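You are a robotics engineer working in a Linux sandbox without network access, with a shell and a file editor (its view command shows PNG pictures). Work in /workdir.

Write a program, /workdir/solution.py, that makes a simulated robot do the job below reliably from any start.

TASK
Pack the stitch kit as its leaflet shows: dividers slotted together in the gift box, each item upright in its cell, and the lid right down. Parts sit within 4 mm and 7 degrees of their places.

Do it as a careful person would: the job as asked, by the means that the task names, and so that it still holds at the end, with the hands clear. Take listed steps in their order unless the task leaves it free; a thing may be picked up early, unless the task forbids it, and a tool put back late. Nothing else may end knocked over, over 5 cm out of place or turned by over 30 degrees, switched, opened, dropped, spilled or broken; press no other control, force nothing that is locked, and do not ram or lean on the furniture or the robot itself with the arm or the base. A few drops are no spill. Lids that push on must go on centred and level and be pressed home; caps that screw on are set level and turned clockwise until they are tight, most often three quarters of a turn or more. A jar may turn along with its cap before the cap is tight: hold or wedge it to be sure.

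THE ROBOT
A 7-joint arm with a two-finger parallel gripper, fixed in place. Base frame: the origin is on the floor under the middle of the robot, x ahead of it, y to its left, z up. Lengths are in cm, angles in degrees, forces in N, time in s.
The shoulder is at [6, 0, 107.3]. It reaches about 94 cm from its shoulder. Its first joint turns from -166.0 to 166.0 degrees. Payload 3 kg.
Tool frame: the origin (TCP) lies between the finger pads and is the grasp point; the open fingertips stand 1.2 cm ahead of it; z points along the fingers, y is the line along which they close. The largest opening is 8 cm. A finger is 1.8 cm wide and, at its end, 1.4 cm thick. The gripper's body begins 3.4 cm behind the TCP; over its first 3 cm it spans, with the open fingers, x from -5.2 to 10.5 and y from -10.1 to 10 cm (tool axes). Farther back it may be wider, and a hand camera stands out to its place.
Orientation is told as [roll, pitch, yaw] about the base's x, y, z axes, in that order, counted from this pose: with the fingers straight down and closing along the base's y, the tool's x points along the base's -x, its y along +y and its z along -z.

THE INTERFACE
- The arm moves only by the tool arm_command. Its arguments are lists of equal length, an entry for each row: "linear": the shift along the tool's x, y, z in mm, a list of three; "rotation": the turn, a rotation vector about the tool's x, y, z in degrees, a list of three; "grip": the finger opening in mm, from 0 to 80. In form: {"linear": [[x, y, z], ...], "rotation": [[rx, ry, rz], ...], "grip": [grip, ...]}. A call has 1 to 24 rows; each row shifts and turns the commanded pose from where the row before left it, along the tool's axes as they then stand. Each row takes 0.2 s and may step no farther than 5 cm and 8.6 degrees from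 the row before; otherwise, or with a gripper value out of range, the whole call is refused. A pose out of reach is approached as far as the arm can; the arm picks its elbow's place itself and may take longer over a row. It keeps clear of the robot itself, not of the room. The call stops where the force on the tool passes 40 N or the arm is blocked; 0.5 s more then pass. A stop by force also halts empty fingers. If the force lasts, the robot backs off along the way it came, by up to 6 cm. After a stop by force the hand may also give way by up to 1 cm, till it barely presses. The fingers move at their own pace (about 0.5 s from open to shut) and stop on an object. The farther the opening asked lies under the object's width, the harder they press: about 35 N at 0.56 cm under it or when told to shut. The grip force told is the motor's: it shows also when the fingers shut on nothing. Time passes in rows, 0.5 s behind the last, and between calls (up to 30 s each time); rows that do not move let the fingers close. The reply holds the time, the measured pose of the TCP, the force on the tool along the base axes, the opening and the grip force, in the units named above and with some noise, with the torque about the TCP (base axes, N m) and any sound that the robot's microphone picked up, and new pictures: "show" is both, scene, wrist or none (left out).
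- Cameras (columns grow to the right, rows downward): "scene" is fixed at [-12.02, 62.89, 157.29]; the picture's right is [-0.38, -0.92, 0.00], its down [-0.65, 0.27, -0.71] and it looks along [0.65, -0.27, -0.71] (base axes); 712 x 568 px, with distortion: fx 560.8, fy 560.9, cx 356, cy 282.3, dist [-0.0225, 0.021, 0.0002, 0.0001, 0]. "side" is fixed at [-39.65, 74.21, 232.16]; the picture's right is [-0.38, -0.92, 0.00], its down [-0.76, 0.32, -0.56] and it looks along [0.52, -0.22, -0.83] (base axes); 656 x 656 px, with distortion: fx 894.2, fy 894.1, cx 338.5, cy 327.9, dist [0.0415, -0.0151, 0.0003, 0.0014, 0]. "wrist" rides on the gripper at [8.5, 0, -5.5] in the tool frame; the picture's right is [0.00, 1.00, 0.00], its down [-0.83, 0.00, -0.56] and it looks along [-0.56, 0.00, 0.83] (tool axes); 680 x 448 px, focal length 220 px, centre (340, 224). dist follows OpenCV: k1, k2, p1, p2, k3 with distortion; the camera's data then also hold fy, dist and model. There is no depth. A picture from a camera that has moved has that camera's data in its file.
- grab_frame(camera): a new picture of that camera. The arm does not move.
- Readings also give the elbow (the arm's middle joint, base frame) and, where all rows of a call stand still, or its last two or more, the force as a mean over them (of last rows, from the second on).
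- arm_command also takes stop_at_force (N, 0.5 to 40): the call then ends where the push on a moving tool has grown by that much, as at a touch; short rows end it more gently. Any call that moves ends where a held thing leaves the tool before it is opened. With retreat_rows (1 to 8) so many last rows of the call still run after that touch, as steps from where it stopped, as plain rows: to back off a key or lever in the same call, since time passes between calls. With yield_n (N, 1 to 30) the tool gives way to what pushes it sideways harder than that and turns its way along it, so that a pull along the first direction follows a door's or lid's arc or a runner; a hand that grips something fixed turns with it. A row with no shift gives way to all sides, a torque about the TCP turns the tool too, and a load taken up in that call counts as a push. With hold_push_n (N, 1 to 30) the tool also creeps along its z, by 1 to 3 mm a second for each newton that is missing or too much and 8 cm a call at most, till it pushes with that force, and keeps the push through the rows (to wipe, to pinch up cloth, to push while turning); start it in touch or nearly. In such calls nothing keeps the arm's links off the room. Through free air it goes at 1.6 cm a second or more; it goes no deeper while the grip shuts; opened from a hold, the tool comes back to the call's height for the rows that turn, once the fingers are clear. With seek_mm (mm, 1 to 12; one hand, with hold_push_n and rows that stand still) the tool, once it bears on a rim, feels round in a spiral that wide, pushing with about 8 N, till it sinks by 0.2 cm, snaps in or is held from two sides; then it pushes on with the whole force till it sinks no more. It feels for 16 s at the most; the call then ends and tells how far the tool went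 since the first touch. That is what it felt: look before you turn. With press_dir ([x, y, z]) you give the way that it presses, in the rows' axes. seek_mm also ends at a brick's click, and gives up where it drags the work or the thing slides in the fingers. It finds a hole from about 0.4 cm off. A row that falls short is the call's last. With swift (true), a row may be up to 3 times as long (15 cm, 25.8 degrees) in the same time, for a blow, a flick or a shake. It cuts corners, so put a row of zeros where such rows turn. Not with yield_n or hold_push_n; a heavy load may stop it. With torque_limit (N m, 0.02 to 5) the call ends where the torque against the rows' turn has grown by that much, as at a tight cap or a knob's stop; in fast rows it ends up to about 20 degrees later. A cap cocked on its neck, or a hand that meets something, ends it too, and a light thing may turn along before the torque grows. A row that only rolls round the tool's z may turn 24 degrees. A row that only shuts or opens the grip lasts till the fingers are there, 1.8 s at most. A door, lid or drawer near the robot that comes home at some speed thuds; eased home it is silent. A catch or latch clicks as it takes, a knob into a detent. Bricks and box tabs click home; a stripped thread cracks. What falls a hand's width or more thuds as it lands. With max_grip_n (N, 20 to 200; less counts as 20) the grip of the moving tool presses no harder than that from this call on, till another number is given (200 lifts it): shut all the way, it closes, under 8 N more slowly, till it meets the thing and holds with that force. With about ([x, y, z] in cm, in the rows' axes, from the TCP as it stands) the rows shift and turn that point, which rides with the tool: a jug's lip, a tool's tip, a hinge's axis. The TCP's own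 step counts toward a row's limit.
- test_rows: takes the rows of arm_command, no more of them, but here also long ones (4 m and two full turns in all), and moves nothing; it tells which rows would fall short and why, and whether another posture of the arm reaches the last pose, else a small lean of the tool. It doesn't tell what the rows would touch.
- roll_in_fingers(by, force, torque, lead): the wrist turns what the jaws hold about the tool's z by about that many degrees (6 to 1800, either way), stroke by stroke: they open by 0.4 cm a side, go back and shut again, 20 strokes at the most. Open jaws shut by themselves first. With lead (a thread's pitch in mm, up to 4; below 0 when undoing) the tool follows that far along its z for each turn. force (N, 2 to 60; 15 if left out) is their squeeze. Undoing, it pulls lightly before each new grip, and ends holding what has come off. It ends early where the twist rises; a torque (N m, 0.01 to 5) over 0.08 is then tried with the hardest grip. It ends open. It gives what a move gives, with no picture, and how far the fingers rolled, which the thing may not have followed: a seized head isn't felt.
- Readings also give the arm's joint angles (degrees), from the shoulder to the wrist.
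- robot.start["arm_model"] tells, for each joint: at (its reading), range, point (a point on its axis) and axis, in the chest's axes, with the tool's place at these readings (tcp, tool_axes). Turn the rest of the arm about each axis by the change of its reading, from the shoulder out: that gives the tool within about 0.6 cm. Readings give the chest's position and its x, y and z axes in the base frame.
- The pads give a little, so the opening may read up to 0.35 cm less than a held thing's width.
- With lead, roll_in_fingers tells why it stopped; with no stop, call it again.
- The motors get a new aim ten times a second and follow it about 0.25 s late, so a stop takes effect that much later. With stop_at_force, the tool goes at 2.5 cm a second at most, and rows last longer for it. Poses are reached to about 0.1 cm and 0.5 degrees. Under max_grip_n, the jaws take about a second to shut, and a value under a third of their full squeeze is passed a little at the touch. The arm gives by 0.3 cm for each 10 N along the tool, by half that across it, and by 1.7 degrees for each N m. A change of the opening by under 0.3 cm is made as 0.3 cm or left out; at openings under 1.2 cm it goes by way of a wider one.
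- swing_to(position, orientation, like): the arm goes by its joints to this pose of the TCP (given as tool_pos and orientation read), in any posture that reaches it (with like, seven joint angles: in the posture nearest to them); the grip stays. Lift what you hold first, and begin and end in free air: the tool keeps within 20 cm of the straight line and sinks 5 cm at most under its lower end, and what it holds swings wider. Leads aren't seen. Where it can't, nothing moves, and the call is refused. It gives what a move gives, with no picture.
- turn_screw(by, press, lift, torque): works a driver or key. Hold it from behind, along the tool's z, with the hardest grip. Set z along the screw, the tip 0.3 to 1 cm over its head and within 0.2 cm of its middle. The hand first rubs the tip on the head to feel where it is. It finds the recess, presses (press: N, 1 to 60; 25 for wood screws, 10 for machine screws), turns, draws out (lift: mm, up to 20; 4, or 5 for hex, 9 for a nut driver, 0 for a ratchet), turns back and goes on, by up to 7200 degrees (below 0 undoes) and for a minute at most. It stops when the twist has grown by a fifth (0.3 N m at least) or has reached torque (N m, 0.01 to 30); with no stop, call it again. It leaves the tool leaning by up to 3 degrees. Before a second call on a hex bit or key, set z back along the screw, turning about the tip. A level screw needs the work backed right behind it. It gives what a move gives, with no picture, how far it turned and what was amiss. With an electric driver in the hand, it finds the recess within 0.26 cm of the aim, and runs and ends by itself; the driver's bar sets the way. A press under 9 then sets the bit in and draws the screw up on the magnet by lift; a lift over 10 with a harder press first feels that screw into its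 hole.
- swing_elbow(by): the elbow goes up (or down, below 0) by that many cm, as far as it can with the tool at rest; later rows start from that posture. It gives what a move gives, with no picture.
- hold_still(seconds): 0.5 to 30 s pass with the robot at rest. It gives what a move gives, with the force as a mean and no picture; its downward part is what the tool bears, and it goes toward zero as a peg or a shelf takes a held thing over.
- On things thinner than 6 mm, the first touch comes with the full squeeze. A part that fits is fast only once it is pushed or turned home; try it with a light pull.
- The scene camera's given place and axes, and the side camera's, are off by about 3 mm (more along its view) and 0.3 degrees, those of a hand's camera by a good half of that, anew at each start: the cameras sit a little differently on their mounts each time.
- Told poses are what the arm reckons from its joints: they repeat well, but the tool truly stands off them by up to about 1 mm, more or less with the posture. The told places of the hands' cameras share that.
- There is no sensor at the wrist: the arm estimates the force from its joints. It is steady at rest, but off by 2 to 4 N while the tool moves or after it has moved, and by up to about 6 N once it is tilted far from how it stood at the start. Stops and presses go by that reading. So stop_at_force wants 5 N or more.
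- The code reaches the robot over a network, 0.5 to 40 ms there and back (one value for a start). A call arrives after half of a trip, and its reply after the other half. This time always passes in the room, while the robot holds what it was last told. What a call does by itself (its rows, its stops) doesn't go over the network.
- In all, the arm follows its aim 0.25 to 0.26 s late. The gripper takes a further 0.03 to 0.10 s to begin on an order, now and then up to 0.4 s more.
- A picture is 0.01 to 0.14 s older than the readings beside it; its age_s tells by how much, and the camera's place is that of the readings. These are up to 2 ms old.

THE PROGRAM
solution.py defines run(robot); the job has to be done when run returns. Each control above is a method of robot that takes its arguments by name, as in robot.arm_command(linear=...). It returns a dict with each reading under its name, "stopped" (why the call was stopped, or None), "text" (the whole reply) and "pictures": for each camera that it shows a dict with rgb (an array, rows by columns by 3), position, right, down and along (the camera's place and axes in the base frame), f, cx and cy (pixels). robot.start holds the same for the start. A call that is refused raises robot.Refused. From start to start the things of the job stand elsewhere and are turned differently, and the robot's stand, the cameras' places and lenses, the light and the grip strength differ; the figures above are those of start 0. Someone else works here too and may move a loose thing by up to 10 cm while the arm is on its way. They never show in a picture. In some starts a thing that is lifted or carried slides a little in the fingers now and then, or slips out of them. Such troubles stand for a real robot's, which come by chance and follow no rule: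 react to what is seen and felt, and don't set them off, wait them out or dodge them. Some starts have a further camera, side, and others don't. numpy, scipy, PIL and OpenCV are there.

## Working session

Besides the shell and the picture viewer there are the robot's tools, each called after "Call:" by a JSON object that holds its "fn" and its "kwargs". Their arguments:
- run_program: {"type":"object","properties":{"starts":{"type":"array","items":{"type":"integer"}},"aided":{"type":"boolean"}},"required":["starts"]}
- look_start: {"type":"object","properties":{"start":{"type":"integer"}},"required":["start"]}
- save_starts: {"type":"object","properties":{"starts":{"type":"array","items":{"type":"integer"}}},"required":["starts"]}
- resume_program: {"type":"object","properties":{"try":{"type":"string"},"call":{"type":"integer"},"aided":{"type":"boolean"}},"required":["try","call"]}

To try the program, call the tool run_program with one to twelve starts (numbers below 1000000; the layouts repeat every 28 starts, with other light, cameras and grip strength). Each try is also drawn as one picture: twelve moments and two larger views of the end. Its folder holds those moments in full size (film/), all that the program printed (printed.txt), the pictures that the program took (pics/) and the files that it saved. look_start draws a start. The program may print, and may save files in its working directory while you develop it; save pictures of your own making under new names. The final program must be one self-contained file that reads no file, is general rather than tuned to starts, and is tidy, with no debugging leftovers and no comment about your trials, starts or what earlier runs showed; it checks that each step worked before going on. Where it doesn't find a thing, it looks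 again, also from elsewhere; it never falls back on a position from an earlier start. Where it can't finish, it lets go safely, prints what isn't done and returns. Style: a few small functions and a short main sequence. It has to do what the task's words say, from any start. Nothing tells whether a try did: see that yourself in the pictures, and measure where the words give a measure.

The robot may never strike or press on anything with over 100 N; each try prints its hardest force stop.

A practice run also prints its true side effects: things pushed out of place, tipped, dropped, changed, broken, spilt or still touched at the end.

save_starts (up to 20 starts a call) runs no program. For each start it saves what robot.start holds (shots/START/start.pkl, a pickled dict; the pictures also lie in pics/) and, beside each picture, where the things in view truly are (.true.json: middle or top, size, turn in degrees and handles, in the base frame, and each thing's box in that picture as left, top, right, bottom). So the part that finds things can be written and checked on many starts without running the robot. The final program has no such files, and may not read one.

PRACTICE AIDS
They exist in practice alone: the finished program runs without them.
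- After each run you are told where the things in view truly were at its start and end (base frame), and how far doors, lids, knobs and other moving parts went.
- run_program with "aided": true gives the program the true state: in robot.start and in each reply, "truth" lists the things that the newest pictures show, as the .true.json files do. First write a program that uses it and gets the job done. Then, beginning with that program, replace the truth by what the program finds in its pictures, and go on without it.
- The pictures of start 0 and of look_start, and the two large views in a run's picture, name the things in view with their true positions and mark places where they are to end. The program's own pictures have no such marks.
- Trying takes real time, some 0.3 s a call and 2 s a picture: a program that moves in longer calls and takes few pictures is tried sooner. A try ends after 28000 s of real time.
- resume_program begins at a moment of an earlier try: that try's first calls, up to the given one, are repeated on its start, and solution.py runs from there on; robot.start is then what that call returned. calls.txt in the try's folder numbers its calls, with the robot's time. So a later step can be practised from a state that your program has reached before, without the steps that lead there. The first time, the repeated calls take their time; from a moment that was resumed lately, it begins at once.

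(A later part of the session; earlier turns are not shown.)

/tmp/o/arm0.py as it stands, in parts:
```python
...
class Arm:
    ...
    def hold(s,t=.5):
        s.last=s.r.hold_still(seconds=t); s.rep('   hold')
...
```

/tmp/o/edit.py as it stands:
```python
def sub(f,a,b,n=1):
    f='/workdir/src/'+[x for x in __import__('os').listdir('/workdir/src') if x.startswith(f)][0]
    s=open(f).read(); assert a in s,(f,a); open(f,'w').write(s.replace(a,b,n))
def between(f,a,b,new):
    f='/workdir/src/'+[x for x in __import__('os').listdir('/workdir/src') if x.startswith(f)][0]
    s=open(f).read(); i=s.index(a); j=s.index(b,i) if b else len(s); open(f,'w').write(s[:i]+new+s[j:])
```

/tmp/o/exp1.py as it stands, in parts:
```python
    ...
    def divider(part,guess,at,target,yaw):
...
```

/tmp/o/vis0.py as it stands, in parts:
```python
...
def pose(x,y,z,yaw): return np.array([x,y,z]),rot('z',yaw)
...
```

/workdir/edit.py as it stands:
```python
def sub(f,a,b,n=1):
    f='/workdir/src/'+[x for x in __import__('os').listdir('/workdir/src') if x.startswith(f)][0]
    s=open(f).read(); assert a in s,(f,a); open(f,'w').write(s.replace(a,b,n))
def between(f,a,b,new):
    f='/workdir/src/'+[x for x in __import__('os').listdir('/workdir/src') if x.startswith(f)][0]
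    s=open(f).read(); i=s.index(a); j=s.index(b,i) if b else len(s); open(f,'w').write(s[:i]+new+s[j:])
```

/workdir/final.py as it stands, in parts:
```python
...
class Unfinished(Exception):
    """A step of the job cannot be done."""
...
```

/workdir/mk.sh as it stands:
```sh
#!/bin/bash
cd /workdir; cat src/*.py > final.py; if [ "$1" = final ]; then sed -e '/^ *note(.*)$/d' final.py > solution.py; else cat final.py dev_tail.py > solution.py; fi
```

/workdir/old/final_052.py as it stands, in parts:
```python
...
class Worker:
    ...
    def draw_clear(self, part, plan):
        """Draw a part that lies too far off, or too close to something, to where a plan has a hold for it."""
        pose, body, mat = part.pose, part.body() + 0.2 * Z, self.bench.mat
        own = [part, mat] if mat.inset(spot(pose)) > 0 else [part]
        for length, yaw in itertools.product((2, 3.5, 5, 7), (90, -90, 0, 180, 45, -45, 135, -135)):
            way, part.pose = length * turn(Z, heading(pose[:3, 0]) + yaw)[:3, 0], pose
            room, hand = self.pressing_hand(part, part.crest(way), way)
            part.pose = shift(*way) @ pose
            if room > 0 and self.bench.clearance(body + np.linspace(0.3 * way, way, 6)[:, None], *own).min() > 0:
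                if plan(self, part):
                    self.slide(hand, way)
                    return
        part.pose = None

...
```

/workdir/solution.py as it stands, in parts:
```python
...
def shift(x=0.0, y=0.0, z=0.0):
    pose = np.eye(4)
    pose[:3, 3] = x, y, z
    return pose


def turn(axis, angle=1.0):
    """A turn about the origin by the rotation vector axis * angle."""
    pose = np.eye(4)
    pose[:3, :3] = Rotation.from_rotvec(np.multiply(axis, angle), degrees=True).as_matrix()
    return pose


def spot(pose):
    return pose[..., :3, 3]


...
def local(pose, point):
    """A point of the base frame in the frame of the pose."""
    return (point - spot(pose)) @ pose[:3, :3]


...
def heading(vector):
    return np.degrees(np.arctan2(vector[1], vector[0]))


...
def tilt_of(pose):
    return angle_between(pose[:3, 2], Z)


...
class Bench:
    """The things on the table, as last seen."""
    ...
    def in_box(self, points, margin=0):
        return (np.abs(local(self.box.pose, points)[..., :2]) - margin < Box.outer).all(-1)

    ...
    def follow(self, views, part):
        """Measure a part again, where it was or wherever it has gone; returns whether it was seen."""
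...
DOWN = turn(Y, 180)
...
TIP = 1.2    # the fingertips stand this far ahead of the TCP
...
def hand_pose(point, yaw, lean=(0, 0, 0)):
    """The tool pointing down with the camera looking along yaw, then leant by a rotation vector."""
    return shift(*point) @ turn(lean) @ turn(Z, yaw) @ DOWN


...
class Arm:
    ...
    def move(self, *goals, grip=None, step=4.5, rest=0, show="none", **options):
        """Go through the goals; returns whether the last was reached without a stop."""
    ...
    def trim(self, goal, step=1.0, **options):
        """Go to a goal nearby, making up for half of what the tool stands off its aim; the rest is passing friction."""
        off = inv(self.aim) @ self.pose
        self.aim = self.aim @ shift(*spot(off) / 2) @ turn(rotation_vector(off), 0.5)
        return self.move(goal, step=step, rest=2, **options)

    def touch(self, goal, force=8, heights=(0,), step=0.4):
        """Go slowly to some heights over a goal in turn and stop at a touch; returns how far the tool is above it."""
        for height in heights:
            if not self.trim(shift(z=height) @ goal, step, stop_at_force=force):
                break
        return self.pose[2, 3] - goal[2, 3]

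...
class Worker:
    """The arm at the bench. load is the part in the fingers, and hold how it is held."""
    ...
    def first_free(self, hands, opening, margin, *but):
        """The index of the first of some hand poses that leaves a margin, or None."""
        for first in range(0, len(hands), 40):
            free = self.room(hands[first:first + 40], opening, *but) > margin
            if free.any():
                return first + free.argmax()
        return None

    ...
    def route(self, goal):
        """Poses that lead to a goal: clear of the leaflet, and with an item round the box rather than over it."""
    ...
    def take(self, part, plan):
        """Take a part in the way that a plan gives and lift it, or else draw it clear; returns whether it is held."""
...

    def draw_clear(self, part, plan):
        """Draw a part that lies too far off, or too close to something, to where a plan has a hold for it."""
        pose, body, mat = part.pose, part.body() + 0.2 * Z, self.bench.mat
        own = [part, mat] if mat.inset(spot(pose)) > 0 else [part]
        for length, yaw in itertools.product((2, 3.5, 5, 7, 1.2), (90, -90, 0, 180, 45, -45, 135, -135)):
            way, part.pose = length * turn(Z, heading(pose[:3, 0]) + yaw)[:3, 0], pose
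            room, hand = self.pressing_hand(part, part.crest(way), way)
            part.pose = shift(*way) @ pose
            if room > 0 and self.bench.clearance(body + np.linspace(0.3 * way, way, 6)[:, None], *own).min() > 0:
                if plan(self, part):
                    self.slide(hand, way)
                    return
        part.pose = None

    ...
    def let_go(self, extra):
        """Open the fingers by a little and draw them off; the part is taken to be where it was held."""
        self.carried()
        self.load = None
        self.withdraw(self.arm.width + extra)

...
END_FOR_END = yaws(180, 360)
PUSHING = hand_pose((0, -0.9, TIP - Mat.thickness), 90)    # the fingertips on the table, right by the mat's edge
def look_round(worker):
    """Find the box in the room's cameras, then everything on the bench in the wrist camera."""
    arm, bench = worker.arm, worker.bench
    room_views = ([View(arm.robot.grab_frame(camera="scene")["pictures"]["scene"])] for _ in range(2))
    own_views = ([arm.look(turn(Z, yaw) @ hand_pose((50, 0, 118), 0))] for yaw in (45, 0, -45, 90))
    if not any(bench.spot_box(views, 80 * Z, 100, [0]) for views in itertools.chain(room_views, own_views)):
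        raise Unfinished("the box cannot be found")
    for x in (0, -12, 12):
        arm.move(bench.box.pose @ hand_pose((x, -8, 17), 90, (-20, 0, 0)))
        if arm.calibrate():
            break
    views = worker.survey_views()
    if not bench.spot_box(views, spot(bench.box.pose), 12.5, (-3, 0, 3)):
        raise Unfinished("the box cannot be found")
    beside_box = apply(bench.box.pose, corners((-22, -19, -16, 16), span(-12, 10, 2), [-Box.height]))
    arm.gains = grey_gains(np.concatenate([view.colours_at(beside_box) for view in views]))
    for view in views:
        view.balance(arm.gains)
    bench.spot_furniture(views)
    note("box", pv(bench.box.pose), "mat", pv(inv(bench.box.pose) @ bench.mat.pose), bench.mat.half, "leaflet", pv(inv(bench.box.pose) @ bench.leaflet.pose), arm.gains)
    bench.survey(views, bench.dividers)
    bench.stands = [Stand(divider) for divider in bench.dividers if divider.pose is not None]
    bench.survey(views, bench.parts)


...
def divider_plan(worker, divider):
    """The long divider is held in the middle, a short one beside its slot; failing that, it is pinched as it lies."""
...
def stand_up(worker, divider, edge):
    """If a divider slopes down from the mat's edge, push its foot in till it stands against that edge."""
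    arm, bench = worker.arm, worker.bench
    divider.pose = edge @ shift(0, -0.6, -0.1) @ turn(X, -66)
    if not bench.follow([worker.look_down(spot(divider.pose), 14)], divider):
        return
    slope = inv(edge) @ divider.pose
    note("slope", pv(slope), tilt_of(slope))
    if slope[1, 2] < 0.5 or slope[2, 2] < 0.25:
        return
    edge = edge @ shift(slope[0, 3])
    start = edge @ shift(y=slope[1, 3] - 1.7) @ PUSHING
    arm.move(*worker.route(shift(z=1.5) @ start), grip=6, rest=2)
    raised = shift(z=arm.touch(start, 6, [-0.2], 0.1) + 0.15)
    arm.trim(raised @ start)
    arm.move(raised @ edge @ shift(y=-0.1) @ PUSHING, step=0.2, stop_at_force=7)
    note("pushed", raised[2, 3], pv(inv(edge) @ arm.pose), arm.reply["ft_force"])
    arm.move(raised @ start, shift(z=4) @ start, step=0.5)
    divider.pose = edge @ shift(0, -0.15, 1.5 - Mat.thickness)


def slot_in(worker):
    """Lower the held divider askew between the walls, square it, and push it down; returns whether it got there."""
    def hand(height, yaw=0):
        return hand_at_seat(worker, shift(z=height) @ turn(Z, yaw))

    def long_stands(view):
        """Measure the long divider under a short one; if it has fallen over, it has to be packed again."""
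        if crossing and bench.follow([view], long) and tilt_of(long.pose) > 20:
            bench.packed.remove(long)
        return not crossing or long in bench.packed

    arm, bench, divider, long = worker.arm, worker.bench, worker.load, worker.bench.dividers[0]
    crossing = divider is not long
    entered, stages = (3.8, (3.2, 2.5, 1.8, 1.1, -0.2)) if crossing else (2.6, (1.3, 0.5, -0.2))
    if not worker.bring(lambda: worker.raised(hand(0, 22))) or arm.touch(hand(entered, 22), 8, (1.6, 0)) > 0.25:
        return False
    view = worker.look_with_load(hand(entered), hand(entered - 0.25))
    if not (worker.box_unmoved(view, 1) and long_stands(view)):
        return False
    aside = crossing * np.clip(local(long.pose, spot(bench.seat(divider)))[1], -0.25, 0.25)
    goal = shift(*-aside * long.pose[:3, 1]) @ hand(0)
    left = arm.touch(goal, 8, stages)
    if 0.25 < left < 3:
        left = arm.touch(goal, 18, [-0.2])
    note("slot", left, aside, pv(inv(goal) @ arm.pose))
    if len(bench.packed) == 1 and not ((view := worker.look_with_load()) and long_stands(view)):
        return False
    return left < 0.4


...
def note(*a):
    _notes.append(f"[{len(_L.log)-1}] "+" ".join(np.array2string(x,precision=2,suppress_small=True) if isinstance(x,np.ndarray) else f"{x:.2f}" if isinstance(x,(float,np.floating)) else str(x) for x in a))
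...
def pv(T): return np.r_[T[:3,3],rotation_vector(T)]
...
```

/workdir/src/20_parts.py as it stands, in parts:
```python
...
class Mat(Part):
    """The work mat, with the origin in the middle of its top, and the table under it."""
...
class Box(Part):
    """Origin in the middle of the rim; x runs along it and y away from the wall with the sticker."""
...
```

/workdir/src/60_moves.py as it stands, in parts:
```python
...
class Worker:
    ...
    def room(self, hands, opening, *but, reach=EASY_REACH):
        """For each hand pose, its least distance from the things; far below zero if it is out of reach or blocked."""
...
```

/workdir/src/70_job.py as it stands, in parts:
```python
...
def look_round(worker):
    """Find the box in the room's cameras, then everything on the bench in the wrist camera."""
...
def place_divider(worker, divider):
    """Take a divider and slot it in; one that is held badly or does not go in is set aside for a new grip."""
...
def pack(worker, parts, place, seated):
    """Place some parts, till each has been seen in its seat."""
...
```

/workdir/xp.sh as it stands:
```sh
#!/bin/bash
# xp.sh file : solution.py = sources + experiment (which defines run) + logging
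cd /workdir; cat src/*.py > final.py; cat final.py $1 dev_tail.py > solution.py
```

```bash
cd /workdir && ls runs/057_start156 && cat runs/057_start156/notes.txt | cut -c1-200 | head -60; sed -n 1,140p src/20_parts.py
```

```text
calls.txt
film
film.png
log.pkl
notes.txt
pics
printed.txt
solution.py
[3] calibrated 0.97 [-0.13  0.02  0.25  0.09  0.   -0.12]
[9] mat 0.54
[9] box [ 49.16  42.13  79.55   0.     0.   -45.1 ] mat [-0.11 -1.44 -4.6   0.    0.    0.14] [40. 17.] leaflet [-3.82 19.07 -5.5   0.    0.   -5.44] [1.   1.06 1.23]
[9] found long divider 0.74 [ 0.01  1.7  -4.12] 90.00
[9] found short divider 0.77 [27.94 -8.91 -3.13] 0.00
[9] found short divider 0.74 [22.72 -8.92 -3.12] 0.00
[9] found short divider 0.73 [17.49 -8.93 -3.1 ] 0.00
[9] found short divider 0.73 [33.13 -8.89 -3.13] 0.00
[9] found lid 0.87 [26.42  7.15 -2.72] 0.00
[9] found purple spool 0.69 [-17.2  -16.34  -2.67] 0.00
[9] found blue spool 0.68 [-8.34 -7.71 -2.65] 0.00
[9] found green spool 0.68 [-25.34  -6.75  -2.62] 0.00
[9] found yellow spool 0.71 [ -5.6  -17.53  -2.66] 0.00
[9] found red spool 0.68 [-29.28 -17.97  -2.66] 0.00
[9] found tape measure 0.72 [-39.08 -16.5   -3.69] 0.00
[9] found bead pot 0.69 [ 9.98 -7.94 -2.74] 0.00
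[9] found black spool 0.65 [-39.51  -2.26  -2.69] 0.00
[9] found white tin 0.80 [-18.78  -0.33  -3.67] 0.00
[9] found pin tin 0.52 [-40.15 -10.2   -4.64] 0.00
[9] found thimble 0.62 [ 5.23 -7.56 -3.53] 0.00
[10] follow gift box 0.81 [ 0.07 -0.05 -0.01  0.   -0.    0.06]
[10]    then 0.81 [ 0.07 -0.05 -0.01  0.   -0.    0.06]
[11] follow gift box 0.85 [-0.   -0.01  0.01  0.    0.    0.03]
[11]    then 0.85 [-0.   -0.01  0.01  0.    0.    0.03]
[11] inspect long divider 0.75 [  0.03   1.7   -1.34   0.09 127.24 127.24]
[11] pinch None 3.10
[12] follow long divider 0.69 [-0.   -0.01 -0.03  0.    0.04 -0.  ]
[12]    then 0.69 [-0.   -0.01 -0.03  0.    0.04 -0.  ]
[12] pinch None 3.10
[12] pinch None 3.10
[18] follow gift box 0.77 [-0.06  0.03  0.02  0.    0.   -0.08]
[18]    then 0.77 [-0.06  0.03  0.02  0.    0.   -0.08]
[18] found long divider 0.70 [ 0.02  1.75 -4.16] 90.00
[19] follow gift box 0.82 [ 0.08 -0.02 -0.02  0.   -0.    0.07]
[19]    then 0.82 [ 0.08 -0.02 -0.02  0.   -0.    0.07]
[20] follow gift box 0.86 [-0.01 -0.    0.01  0.    0.   -0.01]
[20]    then 0.86 [-0.01 -0.    0.01  0.    0.   -0.01]
[20] inspect long divider 0.76 [  0.03   1.69  -1.34   0.03 127.27 127.27]
[20] pinch None 3.10
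[21] follow long divider 0.70 [-0.01 -0.01 -0.01  0.    0.    0.  ]
[21]    then 0.70 [-0.01 -0.01 -0.01  0.    0.    0.  ]
[21] pinch None 3.10
[21] pinch None 3.10
[27] follow gift box 0.77 [-0.06  0.02  0.01  0.    0.   -0.04]
[27]    then 0.77 [-0.06  0.02  0.01  0.    0.   -0.04]
[27] found long divider 0.71 [ 0.02  1.73 -4.13] 90.00
[28] follow gift box 0.81 [ 0.07 -0.04 -0.02  0.   -0.    0.05]
[28]    then 0.81 [ 0.07 -0.04 -0.02  0.   -0.    0.05]
[29] follow gift box 0.87 [-0.01  0.01 -0.01  0.    0.    0.01]
[29]    then 0.87 [-0.01  0.01 -0.01  0.    0.    0.01]
[29] inspect long divider 0.75 [  0.03   1.68  -1.33   0.01 127.27 127.27]
[29] pinch None 3.10
[30] follow long divider 0.69 [ 0.   -0.02  0.02  0.   -0.04  0.  ]
[30]    then 0.69 [ 0.   -0.02  0.02  0.   -0.04  0.  ]
[30] pinch None 3.10
[30] pinch None 3.10
[36] follow gift box 0.79 [-0.07  0.04  0.01  0.    0.   -0.02]
[36]    then 0.79 [-0.07  0.04  0.01  0.    0.   -0.02]
[36] found long divider 0.71 [ 0.01  1.74 -4.14] 90.00
[37] follow gift box 0.81 [ 0.09 -0.02 -0.01  0.   -0.    0.  ]


# ---------------------------------------------------------------- the parts and their shapes

GREENER, REDDER, BRIGHTER, ANY = np.array([(-1, 1, 0), (1, 0, -1), (0.25, 0.25, 0.25), (0, 0, 0)])
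SIDES = [(k, side * (X, Y)[k], (Y, X)[k]) for k in (0, 1) for side in (-1, 1)]


def line(start, end, tint=ANY, outward=Z, spacing=0.4):
    """Samples of an edge: rows of point, direction, the tint that ends there, and the side towards which it ends."""
    start, end = np.array(start, float), np.array(end, float)
    count = max(3, int(norm(end - start) / spacing))
    points = start + np.outer((np.arange(count) + 0.5) / count, end - start)
    return np.stack(np.broadcast_arrays(points, unit(end - start), tint, outward), axis=1)


def side_of(half, k, out, along, height=0):
    """The ends of one of the SIDES of a rectangle."""
    middle, run = half[k] * out + height * Z, half[1 - k] * along
    return middle - run, middle + run


def patch(points, normal=Z):
    """Samples of a surface: rows of point and normal. One without a normal shows from all sides."""
    return np.stack(np.broadcast_arrays(points, normal), axis=1)


def border(half, height, spacing, facing=0):
    """Surface samples round a rectangle that face up (0), outward (1) or inward (-1)."""
    return np.concatenate([patch(line(*side_of(half, k, out, along, height), spacing=spacing)[:, 0],
                                 facing * out if facing else Z) for k, out, along in SIDES])


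class Part:
    """A thing at a pose.

    skin: pairs of colour and surface samples; solids: pairs of offset and half sizes;
    alike and similar: the turns that leave it looking the same, and almost so; lying: its tilt when it has fallen over.
    """
    name, pose, colour, skin, solids, alike, similar, lying = "", None, "", [], [], yaws(180, 360), [], 90

    def distance(self, points):
        return np.min([solid_distance(local(self.pose @ offset, points), half) for offset, half in self.solids], axis=0)

    def overlaps(self, poses, other):
        """For each of some poses, whether the part would be where another of its kind is."""
        return norm(spot(poses - other.pose), axis=-1) < 1.2

    def crest(self, _way):
        """The point at which the fingertips press on the part to draw it along."""
        return np.array([*spot(self.pose)[:2], apply(self.pose, self.hulls()[0])[:, 2].max()])

    def body(self):
        """Points all through the part."""
        hull = self.hulls()[0]
        points = apply(self.pose, corners(*(span(low, high, 0.5) for low, high in zip(hull.min(0), hull.max(0)))))
        return points[self.distance(points) < 0.1]

    def hulls(self):
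        """Points round each of the solids, in the part's own frame."""
        return [apply(offset, corners(*np.outer(half, (-1, 1)))) for offset, half in self.solids]


class Pads(Part):
    """The black finger pads in the tool frame; the wrist camera is calibrated on them."""

    def __init__(self, opening):
        self.half = opening / 2

    def edges(self, _eye):
        back, front, top, tip = -0.82, 0.89, -0.65, 0.83
        runs = [((back, 0.25, top), (back, 0.8, top)), ((front, 0.3, tip), (front, 0.75, tip)),
                ((-0.65, 0.79, top), (0.65, 0.79, top)), ((front, 0.915, -0.5), (front, 0.905, 0.7))]
        return np.concatenate([line(*((np.array(run) + self.half * Y) * (1, s, 1)), spacing=0.1)
                               for run in runs for s in (-1, 1)])


class Mat(Part):
    """The work mat, with the origin in the middle of its top, and the table under it."""
    name, half, thickness = "mat", np.array([40.0, 17.0]), 0.9
    skin = [("not wood", np.vstack([border(half - 0.3, 0, 3), border(half - 1.2, 0, 3)])),
            ("wood", np.vstack([border(half + 1, -thickness, 3), border(half + 1.6, -thickness, 3)]))]
    solids = [(shift(z=-5), (*half, 5)), (shift(z=-5 - thickness), (200, 200, 5))]

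    def edges(self, eye):
        return np.concatenate([line(*side_of(self.half, k, out, along, -self.thickness * (eye @ out > self.half[k])),
                                    GREENER, out, 0.7) for k, out, along in SIDES])

    def inset(self, points):
        """How far inside its edge the points lie."""
        return (self.half - np.abs(local(self.pose, points)[..., :2])).min(-1)

    def sides(self):
        """Left, right, front and back: a frame in the middle of the edge, with y inward, and half its length."""
        return [(self.pose @ shift(*self.half[k] * out) @ turn(Z, heading(out) + 90), self.half[1 - k])
                for k, out, _ in SIDES]


class Leaflet(Part):
    """Origin in the middle of its foot; it leans back towards y."""
    name, lean = "leaflet", turn(X, -29)
    pictures = corners((-16, -14, -11, -4, -2, 2, 4, 8.5, 11, 16, 19), [0], (3.3, 6.6))
    margins = np.vstack([corners(span(-20, 20, 4), [0], [0.5]), corners((-20.5, -19, -7.5, 20.7), [0], (2, 5, 8))])
    skin = [("teal", patch(apply(lean, pictures), -lean[:3, 1])), ("white", patch(apply(lean, margins), -lean[:3, 1])),
            ("wood", patch(corners(span(-20, 20, 4), [-0.8], [0])))]
    solids = [(lean @ shift(0, 4, 12), (22, 4.7, 19.5))]


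class Box(Part):
    """Origin in the middle of the rim; x runs along it and y away from the wall with the sticker."""
    name, outer, inner, height, depth = "gift box", (10.9, 5.65), (10.6, 5.35), 4.6, 4.2
    skin = [("teal", np.vstack([border(outer, -0.7, 2, 1), border(outer, -3.5, 2, 1), border(inner, -0.7, 2, -1)])),
            ("not teal", np.vstack([patch(corners(span(-7, 7, 2), (-2, 0, 2), [-3])), border((12, 6.8), -0.5, 3)]))]
    solids = [(shift(-10.75, 0, -2.3), (0.15, 5.65, 2.3)), (shift(10.75, 0, -2.3), (0.15, 5.65, 2.3)),
              (shift(0, -5.5, -2.3), (10.9, 0.15, 2.3)), (shift(0, 5.5, -2.3), (10.9, 0.15, 2.3))]

    def edges(self, eye):
        edges = []
        for k, out, along in SIDES:
            inner, outer = (side_of(half, k, out, along) for half in (self.inner, self.outer))
            if eye @ out > self.outer[k] + 1:
                edges += [line(*inner, spacing=0.6), line(*outer, BRIGHTER, out - Z, 0.6)]
            elif eye @ out > self.inner[k] + 0.15:
                edges.append(line(*inner, GREENER, Z - out))
            else:
                edges += [line(*outer, GREENER + 0.3 * BRIGHTER, Z + out, 0.6), line(*inner, BRIGHTER, -out - Z, 0.6)]
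        return np.concatenate(edges)


class Lid(Part):
    """Origin in the middle of its top, under the knot of the bow."""
    name, outer, height, thickness, seat = "lid", (11.3, 6.05), 1.9, 2.16, shift(z=0.28)
    skin = [("teal", patch(corners((-10.5, -7, -2.5, 2.5, 7, 10.5), (-5.3, -2.8, 2.8, 5.3), [0]))),
            ("ribbon", patch(corners((-10.5, -9, -7.5, 7.5, 9, 10.5), [0], [0]))),
            ("ribbon", patch(corners([0], (-5.3, -4.5, -3.7, 3.7, 4.5, 5.3), [0])))]
    solids = [(shift(z=-0.95), (*outer, 0.95)), (shift(z=0.85), (4.5, 1.1, 0.85))]

    def crest(self, _way):
        return min(apply(self.pose, corners((-8.5, 8.5), (-3.7, 3.7), [0])), key=lambda point: norm(point - SHOULDER))
```

```bash
cd /workdir && export OMP_NUM_THREADS=1 OPENBLAS_NUM_THREADS=1 && sed -n 140,215p src/20_parts.py && python - <<'E'
from edit import *
sub('60','itertools.product((2, 3.5, 5, 7, 1.2), (90','itertools.product((2, 3.5, 5, 7), (90')
sub('60','''    def draw_clear(self, part, plan):''','''    def shove(self, start, goal):
        """Feel for the ground with the open fingertips, and push just above it from one hand pose to another."""
        arm = self.arm
        arm.move(*self.route(shift(z=1.5) @ start), grip=6, rest=2)
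        raised = shift(z=arm.touch(start, 6, [-0.2], 0.1) + 0.15)
        arm.trim(raised @ start)
        arm.move(raised @ goal, step=0.2, stop_at_force=7)
        note("pushed", raised[2, 3], pv(inv(goal) @ arm.pose), arm.reply["ft_force"])
        arm.move(raised @ start, shift(z=4) @ start, step=0.5)

    def draw_clear(self, part, plan):''')
between('70','''    start = edge @ shift(y=slope[1, 3] - 1.7) @ PUSHING''','''def slot_in(worker):''','''    worker.shove(edge @ shift(y=slope[1, 3] - 1.7) @ PUSHING, edge @ shift(y=-0.1) @ PUSHING)
    divider.pose = edge @ shift(0, -0.15, 1.5 - Mat.thickness)


def rake(worker, long):
    """If the long divider lies in the box too near a wall to be pinched, push it to the middle; returns whether so."""
    box = worker.bench.box.pose
    _, aside, height = local(box, spot(long.pose))
    if not (0.4 < abs(aside) < 2 and height < 0.4 - Box.depth and worker.bench.in_box(spot(long.pose))):
        return False
    behind = box @ shift(z=-Box.depth) @ END_FOR_END[int(aside < 0)] @ shift(y=abs(aside) + 1.7)
    hands = np.array([behind @ turn(X, lean) @ hand_pose((0, 0.9, TIP), yaw)
                      for lean in (12, 8, 4, 2) for yaw in (90, -90)])
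    index = worker.first_free(shift(z=0.1) @ hands, 6, 0.03)
    note("rake", aside, index)
    if index is None:
        return False
    worker.shove(hands[index], shift(*-(abs(aside) + 0.2) * behind[:3, 1]) @ hands[index])
    long.pose = shift(*-aside * box[:3, 1]) @ long.pose
    return True


''')
sub('70','''    arm, bench = worker.arm, worker.bench
    divider.pose = edge @ shift(0, -0.6, -0.1) @ turn(X, -66)
    if not bench.follow(''','''    divider.pose = edge @ shift(0, -0.6, -0.1) @ turn(X, -66)
    if not worker.bench.follow(''')
sub('70','''    arm, bench = worker.arm, worker.bench
    if not worker.take(divider, divider_plan):
        return
    if worker.hold.width == divider.thickness and (bench.packed or divider is bench.dividers[0]) and slot_in(worker):
        worker.let_go(1.0 if bench.packed else 0.32)''','''    arm, bench, is_long = worker.arm, worker.bench, divider is worker.bench.dividers[0]
    if is_long and rake(worker, divider) or not worker.take(divider, divider_plan):
        return
    if worker.hold.width == divider.thickness and (bench.packed or is_long) and slot_in(worker):
        worker.let_go(0.32 if is_long else 1.0)''')
E
./mk.sh; awk 'length>120' src/*.py | grep -v "note("; cat > t64.py <<'E'
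import solution as S, numpy as np
from solution import *
S.note=lambda *a: None
class A: grip=8
for bx,by in ((49.16,42.13),(63,28),(66.8,38.5)):
  w=Worker.__new__(Worker); w.bench=b=Bench(); w.load=w.hold=None; w.blocked=[]; w.arm=A()
  b.box.pose=shift(bx,by,79.55)@turn(Z,-45.1); b.mat.pose=b.box.pose@shift(-.11,-1.44,-4.6); b.leaflet.pose=b.box.pose@shift(-3.8,19,-5.5)
  d=b.dividers[0]
  got=[]
  w.shove=lambda s,g: got.append((np.round(local(b.box.pose,spot(s)),2),np.round(local(b.box.pose,spot(g)),2),np.round(tilt_of(s@DOWN)),np.round(heading((inv(b.box.pose)@s@DOWN)[:3,0]))))
  for y in (1.9,1.7,1.5,1.1,0.7,0.5,0.3,0,-0.3,-0.5,-0.7,-1.1,-1.5,-1.7,-1.9):
    d.pose=b.box.pose@shift(0.02,y,-4.12)@turn(X,90); got.clear()
    h=divider_plan(w,d)
    print(bx,y,'plan',h is not None,'rake',rake(w,d),got)
E
python t64.py
```

```text
    def edges(self, eye):
        edges = []
        for k, out, along in SIDES:
            if eye @ out < self.outer[k]:
                edges.append(line(*side_of(self.outer, k, out, along), GREENER, out + Z))
            end = self.outer[k] * out
            edges += [line(0.5 * end + 0.8 * side, end + 0.8 * side, GREENER, -side, 0.25) for side in (-along, along)]
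        return np.concatenate(edges)


class Divider(Part):
    """Origin in its middle, x along it; slots are open at the top (mouth 1) or the bottom (-1)."""
    thickness, similar = 0.3, [turn(X, 180)]

    def __init__(self, name, half_length, slots, mouth, seat):
        self.name, self.half_length, self.seat = name, half_length, shift(z=1.5 - Box.depth) @ seat
        notch = [(-0.35, 1.5), (-0.19, 1.2), (-0.19, 0), (0.19, 0), (0.19, 1.2), (0.35, 1.5)]
        slotted = [(-half_length, 1.3), (0.15 - half_length, 1.5), *((s + x, z) for s in slots for x, z in notch),
                   (half_length - 0.15, 1.5), (half_length, 1.3)]
        self.outline = np.insert(mouth * np.array([*slotted, (half_length, -1.5), (-half_length, -1.5)]), 1, 0, axis=1)
        self.solids = [(np.eye(4), (half_length, 0.15, 1.5))]
        self.skin = []
        for end in (-1, 1):
            along, beyond = end * span(0.5, half_length - 0.3, 0.8), end * (half_length + np.array([0.5, 0.8, 1.1]))
            faces = [patch(corners(along, [0.15 * side], (-0.5, 0.8)), side * Y) for side in (-1, 1)]
            self.skin += [("brown", np.vstack(faces)), ("not brown", patch(corners(beyond, [0], (0.5, 1.4)), 0 * Z))]

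    def crest(self, way):
        return spot(self.pose @ shift(z=1.5 * np.round(1.5 * self.pose[2, 2]).clip(-1, 1))) + 0.15 * Z + unit(way)

    def edges(self, eye):
        starts, ends = self.outline, np.roll(self.outline, -1, 0)
        normals = unit(np.cross(ends - starts, Y))
        facing = ((eye - starts) * normals).sum(1) > 0
        edges = []
        for i, (start, end) in enumerate(zip(starts, ends)):
            tint = REDDER + min(normals[i, 2], 0) * BRIGHTER
            edges += [line(start + s * 0.15 * Y, end + s * 0.15 * Y, tint, normals[i] + s * Y)
                      for s in (-1, 1) if (s * eye[1] > 0.15) != facing[i]]
            if facing[i] != facing[i - 1]:
                edges.append(line(start - 0.1 * Y, start + 0.1 * Y, REDDER, normals[i] + normals[i - 1]))
        return np.concatenate(edges)


class Ridge(Part):
    """The top edge and the corners of a divider, which show how one in the fingers is pitched."""

    def __init__(self, divider):
        self.half = divider.half_length

    def edges(self, eye):
        edges = [line((-self.half, y, 1.5), (self.half, y, 1.5), REDDER, Z + np.sign(y) * Y, 0.2)
                 for y in (-0.15, 0.15)]
        for end in (-1, 1):
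            for z, tint in ((1.5, ANY), (-1.5, REDDER)) if end * eye[0] > self.half else [(1.5, REDDER)]:
                edges.append(line((end * self.half, -0.1, z), (end * self.half, 0.1, z), tint, end * X + z * Z, 0.025))
        return np.concatenate(edges)


class Stand(Part):
    """The blocks between which a divider stands at first; it has the pose of that divider."""
    name = "stand"

    def __init__(self, divider):
        self.pose = divider.pose
        self.solids = [(shift(side * (divider.half_length - 1.65), 0, -1), (0.95, 1.15, 0.5)) for side in (-1, 1)]


class Item(Part):
    """A round item about its z axis: a profile of (radius, height) from top to bottom, and its bands' colours."""

    def __init__(self, name, profile, colours, cell, raised=0.0):
        self.name, self.profile, self.colours = name, np.array(profile, float), colours
        self.radius, self.half_height = self.profile.max(0)
        self.thickness, self.solids = 2 * self.radius, [(np.eye(4), (self.radius, self.half_height))]
49.16 1.9 plan False rake False []
49.16 1.7 plan False rake True [(array([ 0.  ,  4.03, -2.84]), array([ 0.  ,  2.13, -2.84]), np.float64(12.0), np.float64(-90.0))]
49.16 1.5 plan False rake True [(array([-0.  ,  3.83, -2.84]), array([-0.  ,  2.13, -2.84]), np.float64(12.0), np.float64(-90.0))]
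49.16 1.1 plan False rake True [(array([-0.  ,  3.43, -2.84]), array([-0.  ,  2.13, -2.84]), np.float64(12.0), np.float64(-90.0))]
49.16 0.7 plan False rake True [(array([ 0.  ,  3.03, -2.84]), array([-0.  ,  2.13, -2.84]), np.float64(12.0), np.float64(-90.0))]
49.16 0.5 plan True rake True [(array([-0.  ,  2.83, -2.84]), array([-0.  ,  2.13, -2.84]), np.float64(12.0), np.float64(-90.0))]
49.16 0.3 plan True rake False []
49.16 0 plan True rake False []
49.16 -0.3 plan True rake False []
49.16 -0.5 plan True rake True [(array([ 0.  , -2.83, -2.84]), array([ 0.  , -2.13, -2.84]), np.float64(12.0), np.float64(90.0))]
49.16 -0.7 plan False rake True [(array([-0.  , -3.03, -2.84]), array([ 0.  , -2.13, -2.84]), np.float64(12.0), np.float64(90.0))]
49.16 -1.1 plan False rake True [(array([ 0.  , -3.43, -2.84]), array([ 0.  , -2.13, -2.84]), np.float64(12.0), np.float64(90.0))]
49.16 -1.5 plan False rake True [(array([ 0.  , -3.83, -2.84]), array([ 0.  , -2.13, -2.84]), np.float64(12.0), np.float64(90.0))]
49.16 -1.7 plan False rake True [(array([-0.  , -4.03, -2.84]), array([-0.  , -2.13, -2.84]), np.float64(12.0), np.float64(90.0))]
49.16 -1.9 plan False rake False []
63 1.9 plan False rake False []
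63 1.7 plan False rake True [(array([ 0.  ,  4.12, -2.89]), array([ 0.  ,  2.22, -2.89]), np.float64(8.0), np.float64(90.0))]
63 1.5 plan False rake True [(array([ 0.  ,  3.92, -2.89]), array([ 0.  ,  2.22, -2.89]), np.float64(8.0), np.float64(90.0))]
63 1.1 plan False rake True [(array([-0.  ,  3.52, -2.89]), array([ 0.  ,  2.22, -2.89]), np.float64(8.0), np.float64(90.0))]
63 0.7 plan False rake True [(array([ 0.  ,  3.12, -2.89]), array([ 0.  ,  2.22, -2.89]), np.float64(8.0), np.float64(90.0))]
63 0.5 plan True rake True [(array([ 0.  ,  2.92, -2.89]), array([ 0.  ,  2.22, -2.89]), np.float64(8.0), np.float64(90.0))]
63 0.3 plan True rake False []
63 0 plan True rake False []
63 -0.3 plan True rake False []
63 -0.5 plan True rake True [(array([-0.  , -2.83, -2.84]), array([-0.  , -2.13, -2.84]), np.float64(12.0), np.float64(90.0))]
63 -0.7 plan False rake True [(array([-0.  , -3.03, -2.84]), array([-0.  , -2.13, -2.84]), np.float64(12.0), np.float64(90.0))]
63 -1.1 plan False rake True [(array([-0.  , -3.43, -2.84]), array([-0.  , -2.13, -2.84]), np.float64(12.0), np.float64(90.0))]
63 -1.5 plan False rake True [(array([-0.  , -3.83, -2.84]), array([-0.  , -2.13, -2.84]), np.float64(12.0), np.float64(90.0))]
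63 -1.7 plan False rake True [(array([-0.  , -4.03, -2.84]), array([-0.  , -2.13, -2.84]), np.float64(12.0), np.float64(90.0))]
63 -1.9 plan False rake False []
66.8 1.9 plan False rake False []
66.8 1.7 plan False rake True [(array([ 0.  ,  4.12, -2.89]), array([ 0.  ,  2.22, -2.89]), np.float64(8.0), np.float64(90.0))]
66.8 1.5 plan False rake True [(array([ 0.  ,  3.92, -2.89]), array([ 0.  ,  2.22, -2.89]), np.float64(8.0), np.float64(90.0))]
66.8 1.1 plan False rake True [(array([ 0.  ,  3.52, -2.89]), array([ 0.  ,  2.22, -2.89]), np.float64(8.0), np.float64(90.0))]
66.8 0.7 plan False rake True [(array([ 0.  ,  3.12, -2.89]), array([ 0.  ,  2.22, -2.89]), np.float64(8.0), np.float64(90.0))]
66.8 0.5 plan True rake True [(array([ 0.  ,  2.92, -2.89]), array([ 0.  ,  2.22, -2.89]), np.float64(8.0), np.float64(90.0))]
66.8 0.3 plan True rake False []
66.8 0 plan True rake False []
66.8 -0.3 plan True rake False []
66.8 -0.5 plan True rake True [(array([-0.  , -2.83, -2.84]), array([ 0.  , -2.13, -2.84]), np.float64(12.0), np.float64(90.0))]
66.8 -0.7 plan False rake True [(array([-0.  , -3.03, -2.84]), array([ 0.  , -2.13, -2.84]), np.float64(12.0), np.float64(90.0))]
66.8 -1.1 plan False rake True [(array([ 0.  , -3.43, -2.84]), array([ 0.  , -2.13, -2.84]), np.float64(12.0), np.float64(90.0))]
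66.8 -1.5 plan False rake True [(array([ 0.  , -3.83, -2.84]), array([ 0.  , -2.13, -2.84]), np.float64(12.0), np.float64(90.0))]
66.8 -1.7 plan False rake True [(array([-0.  , -4.03, -2.84]), array([-0.  , -2.13, -2.84]), np.float64(12.0), np.float64(90.0))]
66.8 -1.9 plan False rake False []
```

```bash
cd /workdir && export OMP_NUM_THREADS=1 OPENBLAS_NUM_THREADS=1 && python - <<'E'
from edit import *
sub('60','''        arm.move(*self.route(shift(z=1.5) @ start), grip=6, rest=2)
        raised =''','''        arm.move(*self.route(shift(z=5) @ start), grip=6, rest=2)
        arm.touch(start, 8, [1.5])
        raised =''')
between('70','def rake(worker, long):','def slot_in(worker):','''def rake(worker, long):
    """If the long divider lies in the box too near a wall to be pinched, push it to the middle; returns whether so."""
    box = worker.bench.box.pose
    along, aside, height = local(box, spot(long.pose))
    side = np.sign(aside)
    hand = box @ shift(0, aside + 2.57 * side, -Box.depth) @ turn(X, 3 * side) @ hand_pose(TIP * Z, 90)
    flat_in_box = abs(along) < 1 and 0.4 < abs(aside) < 2 and height < 0.5 - Box.depth
    if not flat_in_box or worker.room(hand[None], 6)[0] < 0:
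        return False
    note("rake", aside)
    worker.shove(hand, shift(*-(aside + 0.17 * side) * box[:3, 1]) @ hand)
    long.pose = shift(*-aside * box[:3, 1]) @ long.pose
    return True


''')
sub('70','worker.room(hand[None], 6)[0] < 0','worker.room(shift(z=0.3) @ hand[None], 6)[0] < 0')
E
./mk.sh; awk 'length>120' src/*.py | grep -v "note("; python t64.py | head -32
cat > x_rake.py <<'E'

def run(robot):
    worker = Worker(robot); bench = worker.bench
    look_round(worker)
    n = []
    def place(worker, d):
        n.append(d)
        if len(n) > 6: raise Unfinished("too many")
        place_divider(worker, d)
    try: pack(worker, bench.dividers[:2], place, divider_seated); print("dividers ok")
    except Unfinished as t: print(t)
E
./xp.sh x_rake.py
```

```text
49.16 1.9 plan False rake False []
49.16 1.7 plan False rake True [(array([-0.  ,  4.21, -3.  ]), array([-0.  ,  2.34, -3.  ]), np.float64(3.0), np.float64(90.0))]
49.16 1.5 plan False rake True [(array([-0.  ,  4.01, -3.  ]), array([-0.  ,  2.34, -3.  ]), np.float64(3.0), np.float64(90.0))]
49.16 1.1 plan False rake True [(array([-0.  ,  3.61, -3.  ]), array([-0.  ,  2.34, -3.  ]), np.float64(3.0), np.float64(90.0))]
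49.16 0.7 plan False rake True [(array([ 0.  ,  3.21, -3.  ]), array([-0.  ,  2.34, -3.  ]), np.float64(3.0), np.float64(90.0))]
49.16 0.5 plan True rake True [(array([-0.  ,  3.01, -3.  ]), array([-0.  ,  2.34, -3.  ]), np.float64(3.0), np.float64(90.0))]
49.16 0.3 plan True rake False []
49.16 0 plan True rake False []
49.16 -0.3 plan True rake False []
49.16 -0.5 plan True rake True [(array([ 0.  , -3.01, -3.  ]), array([ 0.  , -2.34, -3.  ]), np.float64(3.0), np.float64(90.0))]
49.16 -0.7 plan False rake True [(array([-0.  , -3.21, -3.  ]), array([ 0.  , -2.34, -3.  ]), np.float64(3.0), np.float64(90.0))]
49.16 -1.1 plan False rake True [(array([ 0.  , -3.61, -3.  ]), array([ 0.  , -2.34, -3.  ]), np.float64(3.0), np.float64(90.0))]
49.16 -1.5 plan False rake True [(array([ 0.  , -4.01, -3.  ]), array([ 0.  , -2.34, -3.  ]), np.float64(3.0), np.float64(90.0))]
49.16 -1.7 plan False rake True [(array([ 0.  , -4.21, -3.  ]), array([ 0.  , -2.34, -3.  ]), np.float64(3.0), np.float64(90.0))]
49.16 -1.9 plan False rake False []
63 1.9 plan False rake False []
63 1.7 plan False rake True [(array([-0.  ,  4.21, -3.  ]), array([-0.  ,  2.34, -3.  ]), np.float64(3.0), np.float64(90.0))]
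63 1.5 plan False rake True [(array([-0.  ,  4.01, -3.  ]), array([-0.  ,  2.34, -3.  ]), np.float64(3.0), np.float64(90.0))]
63 1.1 plan False rake True [(array([ 0.  ,  3.61, -3.  ]), array([-0.  ,  2.34, -3.  ]), np.float64(3.0), np.float64(90.0))]
63 0.7 plan False rake True [(array([-0.  ,  3.21, -3.  ]), array([-0.  ,  2.34, -3.  ]), np.float64(3.0), np.float64(90.0))]
63 0.5 plan True rake True [(array([-0.  ,  3.01, -3.  ]), array([-0.  ,  2.34, -3.  ]), np.float64(3.0), np.float64(90.0))]
63 0.3 plan True rake False []
63 0 plan True rake False []
63 -0.3 plan True rake False []
63 -0.5 plan True rake True [(array([-0.  , -3.01, -3.  ]), array([-0.  , -2.34, -3.  ]), np.float64(3.0), np.float64(90.0))]
63 -0.7 plan False rake True [(array([-0.  , -3.21, -3.  ]), array([-0.  , -2.34, -3.  ]), np.float64(3.0), np.float64(90.0))]
63 -1.1 plan False rake True [(array([-0.  , -3.61, -3.  ]), array([-0.  , -2.34, -3.  ]), np.float64(3.0), np.float64(90.0))]
63 -1.5 plan False rake True [(array([-0.  , -4.01, -3.  ]), array([-0.  , -2.34, -3.  ]), np.float64(3.0), np.float64(90.0))]
63 -1.7 plan False rake True [(array([-0.  , -4.21, -3.  ]), array([-0.  , -2.34, -3.  ]), np.float64(3.0), np.float64(90.0))]
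63 -1.9 plan False rake False []
66.8 1.9 plan False rake False []
66.8 1.7 plan False rake True [(array([-0.  ,  4.21, -3.  ]), array([-0.  ,  2.34, -3.  ]), np.float64(3.0), np.float64(90.0))]
```

Call:
{"fn": "resume_program", "kwargs": {"try": "052_start156", "call": 24}}

```text
start 156: the program ran to its end; ended at 279 s after 70 calls; force stops 0; side effects: none; picture: runs/058_start156/film.png
truly, at the start (base frame, cm): teal gift box middle [49.2, 42.1, 77.2], turned -45.0 degrees; long divider middle [39.6, 32.5, 76.4], turned -45.0 degrees; short divider middle [55.2, 23.3, 76.4], turned 45.0 degrees; short divider middle [58.8, 19.6, 76.4], turned 45.0 degrees; short divider middle [62.5, 16.0, 76.4], turned 45.0 degrees; short divider middle [66.2, 12.3, 76.4], turned 45.0 degrees; red thread spool middle [15.8, 50.1, 76.8], turned -98.0 degrees; yellow thread spool middle [32.8, 33.7, 76.8], turned -35.0 degrees; green thread spool middle [26.5, 55.2, 76.8], turned -22.0 degrees; blue thread spool middle [37.8, 42.5, 76.8], turned -117.0 degrees; purple thread spool middle [25.5, 42.7, 76.8], turned -147.0 degrees; black thread spool middle [19.7, 68.4, 76.8], turned -58.0 degrees; pink bead pot middle [50.6, 29.3, 76.7], turned -107.0 degrees; brass thimble middle [47.5, 32.9, 76.0], turned 52.0 degrees; orange tape measure middle [9.9, 58.1, 75.7], turned 54.0 degrees; silver pin tin middle [13.9, 63.2, 75.7], turned -108.0 degrees
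truly, at the end (base frame, cm): teal gift box middle [49.4, 42.1, 77.2], turned -45.0 degrees; long divider middle [49.4, 42.2, 76.8], turned -46.0 degrees; short divider middle [55.2, 23.4, 76.4], turned 45.0 degrees; short divider middle [58.9, 19.7, 76.4], turned 45.0 degrees; short divider middle [47.8, 43.7, 76.8], turned 45.0 degrees; short divider middle [66.2, 12.3, 76.4], turned 45.0 degrees; red thread spool middle [15.8, 50.1, 76.8], turned -98.0 degrees; yellow thread spool middle [32.8, 33.7, 76.8], turned -35.0 degrees; green thread spool middle [26.5, 55.2, 76.8], turned -22.0 degrees; blue thread spool middle [37.9, 42.5, 76.8], turned -117.0 degrees; purple thread spool middle [25.5, 42.7, 76.8], turned -147.0 degrees; pink bead pot middle [50.6, 29.4, 76.7], turned -107.0 degrees; brass thimble middle [47.6, 33.0, 76.0], turned 52.0 degrees; white beeswax tin middle [35.7, 55.1, 75.7], turned 62.0 degrees; gift box lid middle [72.9, 28.3, 76.7], turned -45.0 degrees; stitch kit board middle [48.1, 41.0, 74.9], turned -45.0 degrees
dividers ok
```

```bash
cd /workdir; cut -c1-170 runs/058_start156/notes.txt | sed -n 20,90p; ./mk.sh final; grep -c "note(\|pv(" solution.py; awk 'length>120' solution.py; python -c "import solution"; python -m pyflakes solution.py 2>&1 | head; cp solution.py old/final_059.py; rm -rf old/src_059; cp -r src old/src_059; wc -l solution.py
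```

```text
[9] found thimble 0.65 [ 5.23 -7.57 -3.55] 0.00
[10] follow gift box 0.81 [ 0.12 -0.04 -0.01  0.    0.    0.05]
[10]    then 0.81 [ 0.12 -0.04 -0.01  0.    0.    0.05]
[11] follow gift box 0.84 [-0.03 -0.01  0.01  0.   -0.   -0.02]
[11]    then 0.84 [-0.03 -0.01  0.01  0.   -0.   -0.02]
[11] inspect long divider 0.75 [  0.04   1.7   -1.35   0.04 127.26 127.26]
[11] rake 1.70
[14] STOP stopped in row 19: the force on the tool changed by as much as was asked; the commanded pose now lies on the row's line, as far along as the tool got F=[-0.5, -
[16] pushed 0.18 [ 0.02  0.07 -0.21 -0.21 -0.3  -0.14] [-0.4, -0.4, -1.2]
[18] follow gift box 0.82 [ 0.02 -0.03  0.    0.   -0.    0.02]
[18]    then 0.82 [ 0.02 -0.03  0.    0.   -0.    0.02]
[19] follow gift box 0.86 [-0.01  0.    0.01  0.   -0.   -0.01]
[19]    then 0.86 [-0.01  0.    0.01  0.   -0.   -0.01]
[19] inspect long divider 0.75 [   0.01   -0.03   -1.34    0.29 -127.15 -127.15]
[19] pinch 0 3.10
[20] follow long divider 0.50 [ 0.08 -0.02 -0.01  0.    0.02 -0.  ]
[20]    then 0.50 [ 0.08 -0.02 -0.01  0.    0.02 -0.  ]
[20] pinch 0 3.10
[22] take long divider 0.01 [  0.     1.05  -0.   -90.    -0.     0.  ] [  49.1    42.03   76.54 -166.45   68.52    0.  ]
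[23] closed 2.89
[26] held long divider [-0.1   0.1  -0.   -0.   -0.04 -0.23] 
[28] STOP stopped in row 6: the force on the tool changed by as much as was asked; the commanded pose now lies on the row's line, as far along as the tool got F=[-0.4, -1
[28] put down long divider 0 [ 41.19  23.18  75.09  41.74 100.87 100.87]
[31] follow long divider 0.64 [-0.02 -0.05 -0.02  4.04 -0.03  0.12]
[31]    then 0.64 [-0.02 -0.05 -0.02  4.04 -0.03  0.12]
[31] slope [ -0.02  -0.63  -0.06 -61.96   0.04   0.13] 61.96
[34] STOP stopped in row 18: the force on the tool changed by as much as was asked; the commanded pose now lies on the row's line, as far along as the tool got F=[-0.5, -
[36] STOP stopped in row 12: the force on the tool changed by as much as was asked; the commanded pose now lies on the row's line, as far along as the tool got F=[0.5, -0
[36] pushed 0.16 [ 0.26 -0.03 -0.08 -0.1   0.3   0.05] [0.5, -0.3, -1.3]
[38] follow long divider 0.59 [ 0.02 -0.07 -0.01  0.   -0.    0.21]
[40] take long divider -0.06 [ 0.   0.   1.3  0.  -0.   0. ] [  41.45   23.44   76.84  -68.52 -166.45   -0.  ]
[41] closed 0.23
[43] held long divider [ 0.  0.  0.  0. -0. -0.] 
[43] follow gift box 0.85 [-0.01  0.16 -0.01 -0.   -0.    0.14]
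[43]    then 0.85 [-0.01  0.16 -0.01 -0.   -0.    0.14]
[46] held long divider [-0.04 -0.    0.04 -0.   -0.26  0.18] 
[46] follow gift box 0.71 [-0.   -0.04 -0.01  0.   -0.   -0.03]
[46]    then 0.71 [-0.   -0.04 -0.01  0.   -0.   -0.03]
[49] STOP stopped in row 4: the force on the tool changed by as much as was asked; the commanded pose now lies on the row's line, as far along as the tool got F=[-0.2, -0
[49] slot 0.07 -0.00 [ 0.01  0.08 -0.07 -0.1  -0.16  0.2 ]
[52] follow gift box 0.83 [ 0.04  0.06  0.    0.   -0.    0.  ]
[52]    then 0.83 [ 0.04  0.06  0.    0.   -0.    0.  ]
[52] inspect long divider 0.54 [ 0.01  0.04 -0.02 -0.4   0.07 -0.35]
[53] follow short divider 0.51 [ 0.09 -0.05 -0.    0.    0.    0.29]
[55] take short divider -0.05 [ 2.6  0.   1.3  0.  -0.   0. ] [  64.5    17.95   77.71   69.31 -166.12   -0.  ]
[56] closed 0.23
[58] held short divider [-0.09 -0.02  0.03  0.   -0.2   0.13] 
[58] follow gift box 0.82 [-0.    0.03  0.01 -0.    0.   -0.03]
[58]    then 0.82 [-0.    0.03  0.01 -0.    0.   -0.03]
[61] held short divider [-0.03  0.   -0.   -0.   -0.02  0.04] 
[61] follow gift box 0.67 [-0.03 -0.06  0.01  0.    0.    0.07]
[61]    then 0.67 [-0.03 -0.06  0.01  0.    0.    0.07]
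[61] follow long divider 0.55 [ 0.01  0.04  0.01  0.   -0.   -0.04]
[66] STOP stopped in row 5: the force on the tool changed by as much as was asked; the commanded pose now lies on the row's line, as far along as the tool got F=[0.0, -0.
[66] slot 0.03 -0.09 [-0.06  0.03 -0.03 -0.   -0.03 -0.15]
[67] held short divider [-0.27  0.    0.01  0.    0.08  0.01] 
[67] follow long divider 0.56 [ 0.02  0.1   0.02  0.   -0.   -0.14]
[70] follow gift box 0.83 [ 0.02  0.09 -0.01  0.    0.   -0.17]
[70]    then 0.83 [ 0.02  0.09 -0.01  0.    0.   -0.17]
[70] inspect short divider 0.54 [ 0.12  0.05  0.02 -0.03 -0.02  0.25]
0
python3.13: No module named pyflakes
1706 solution.py
```

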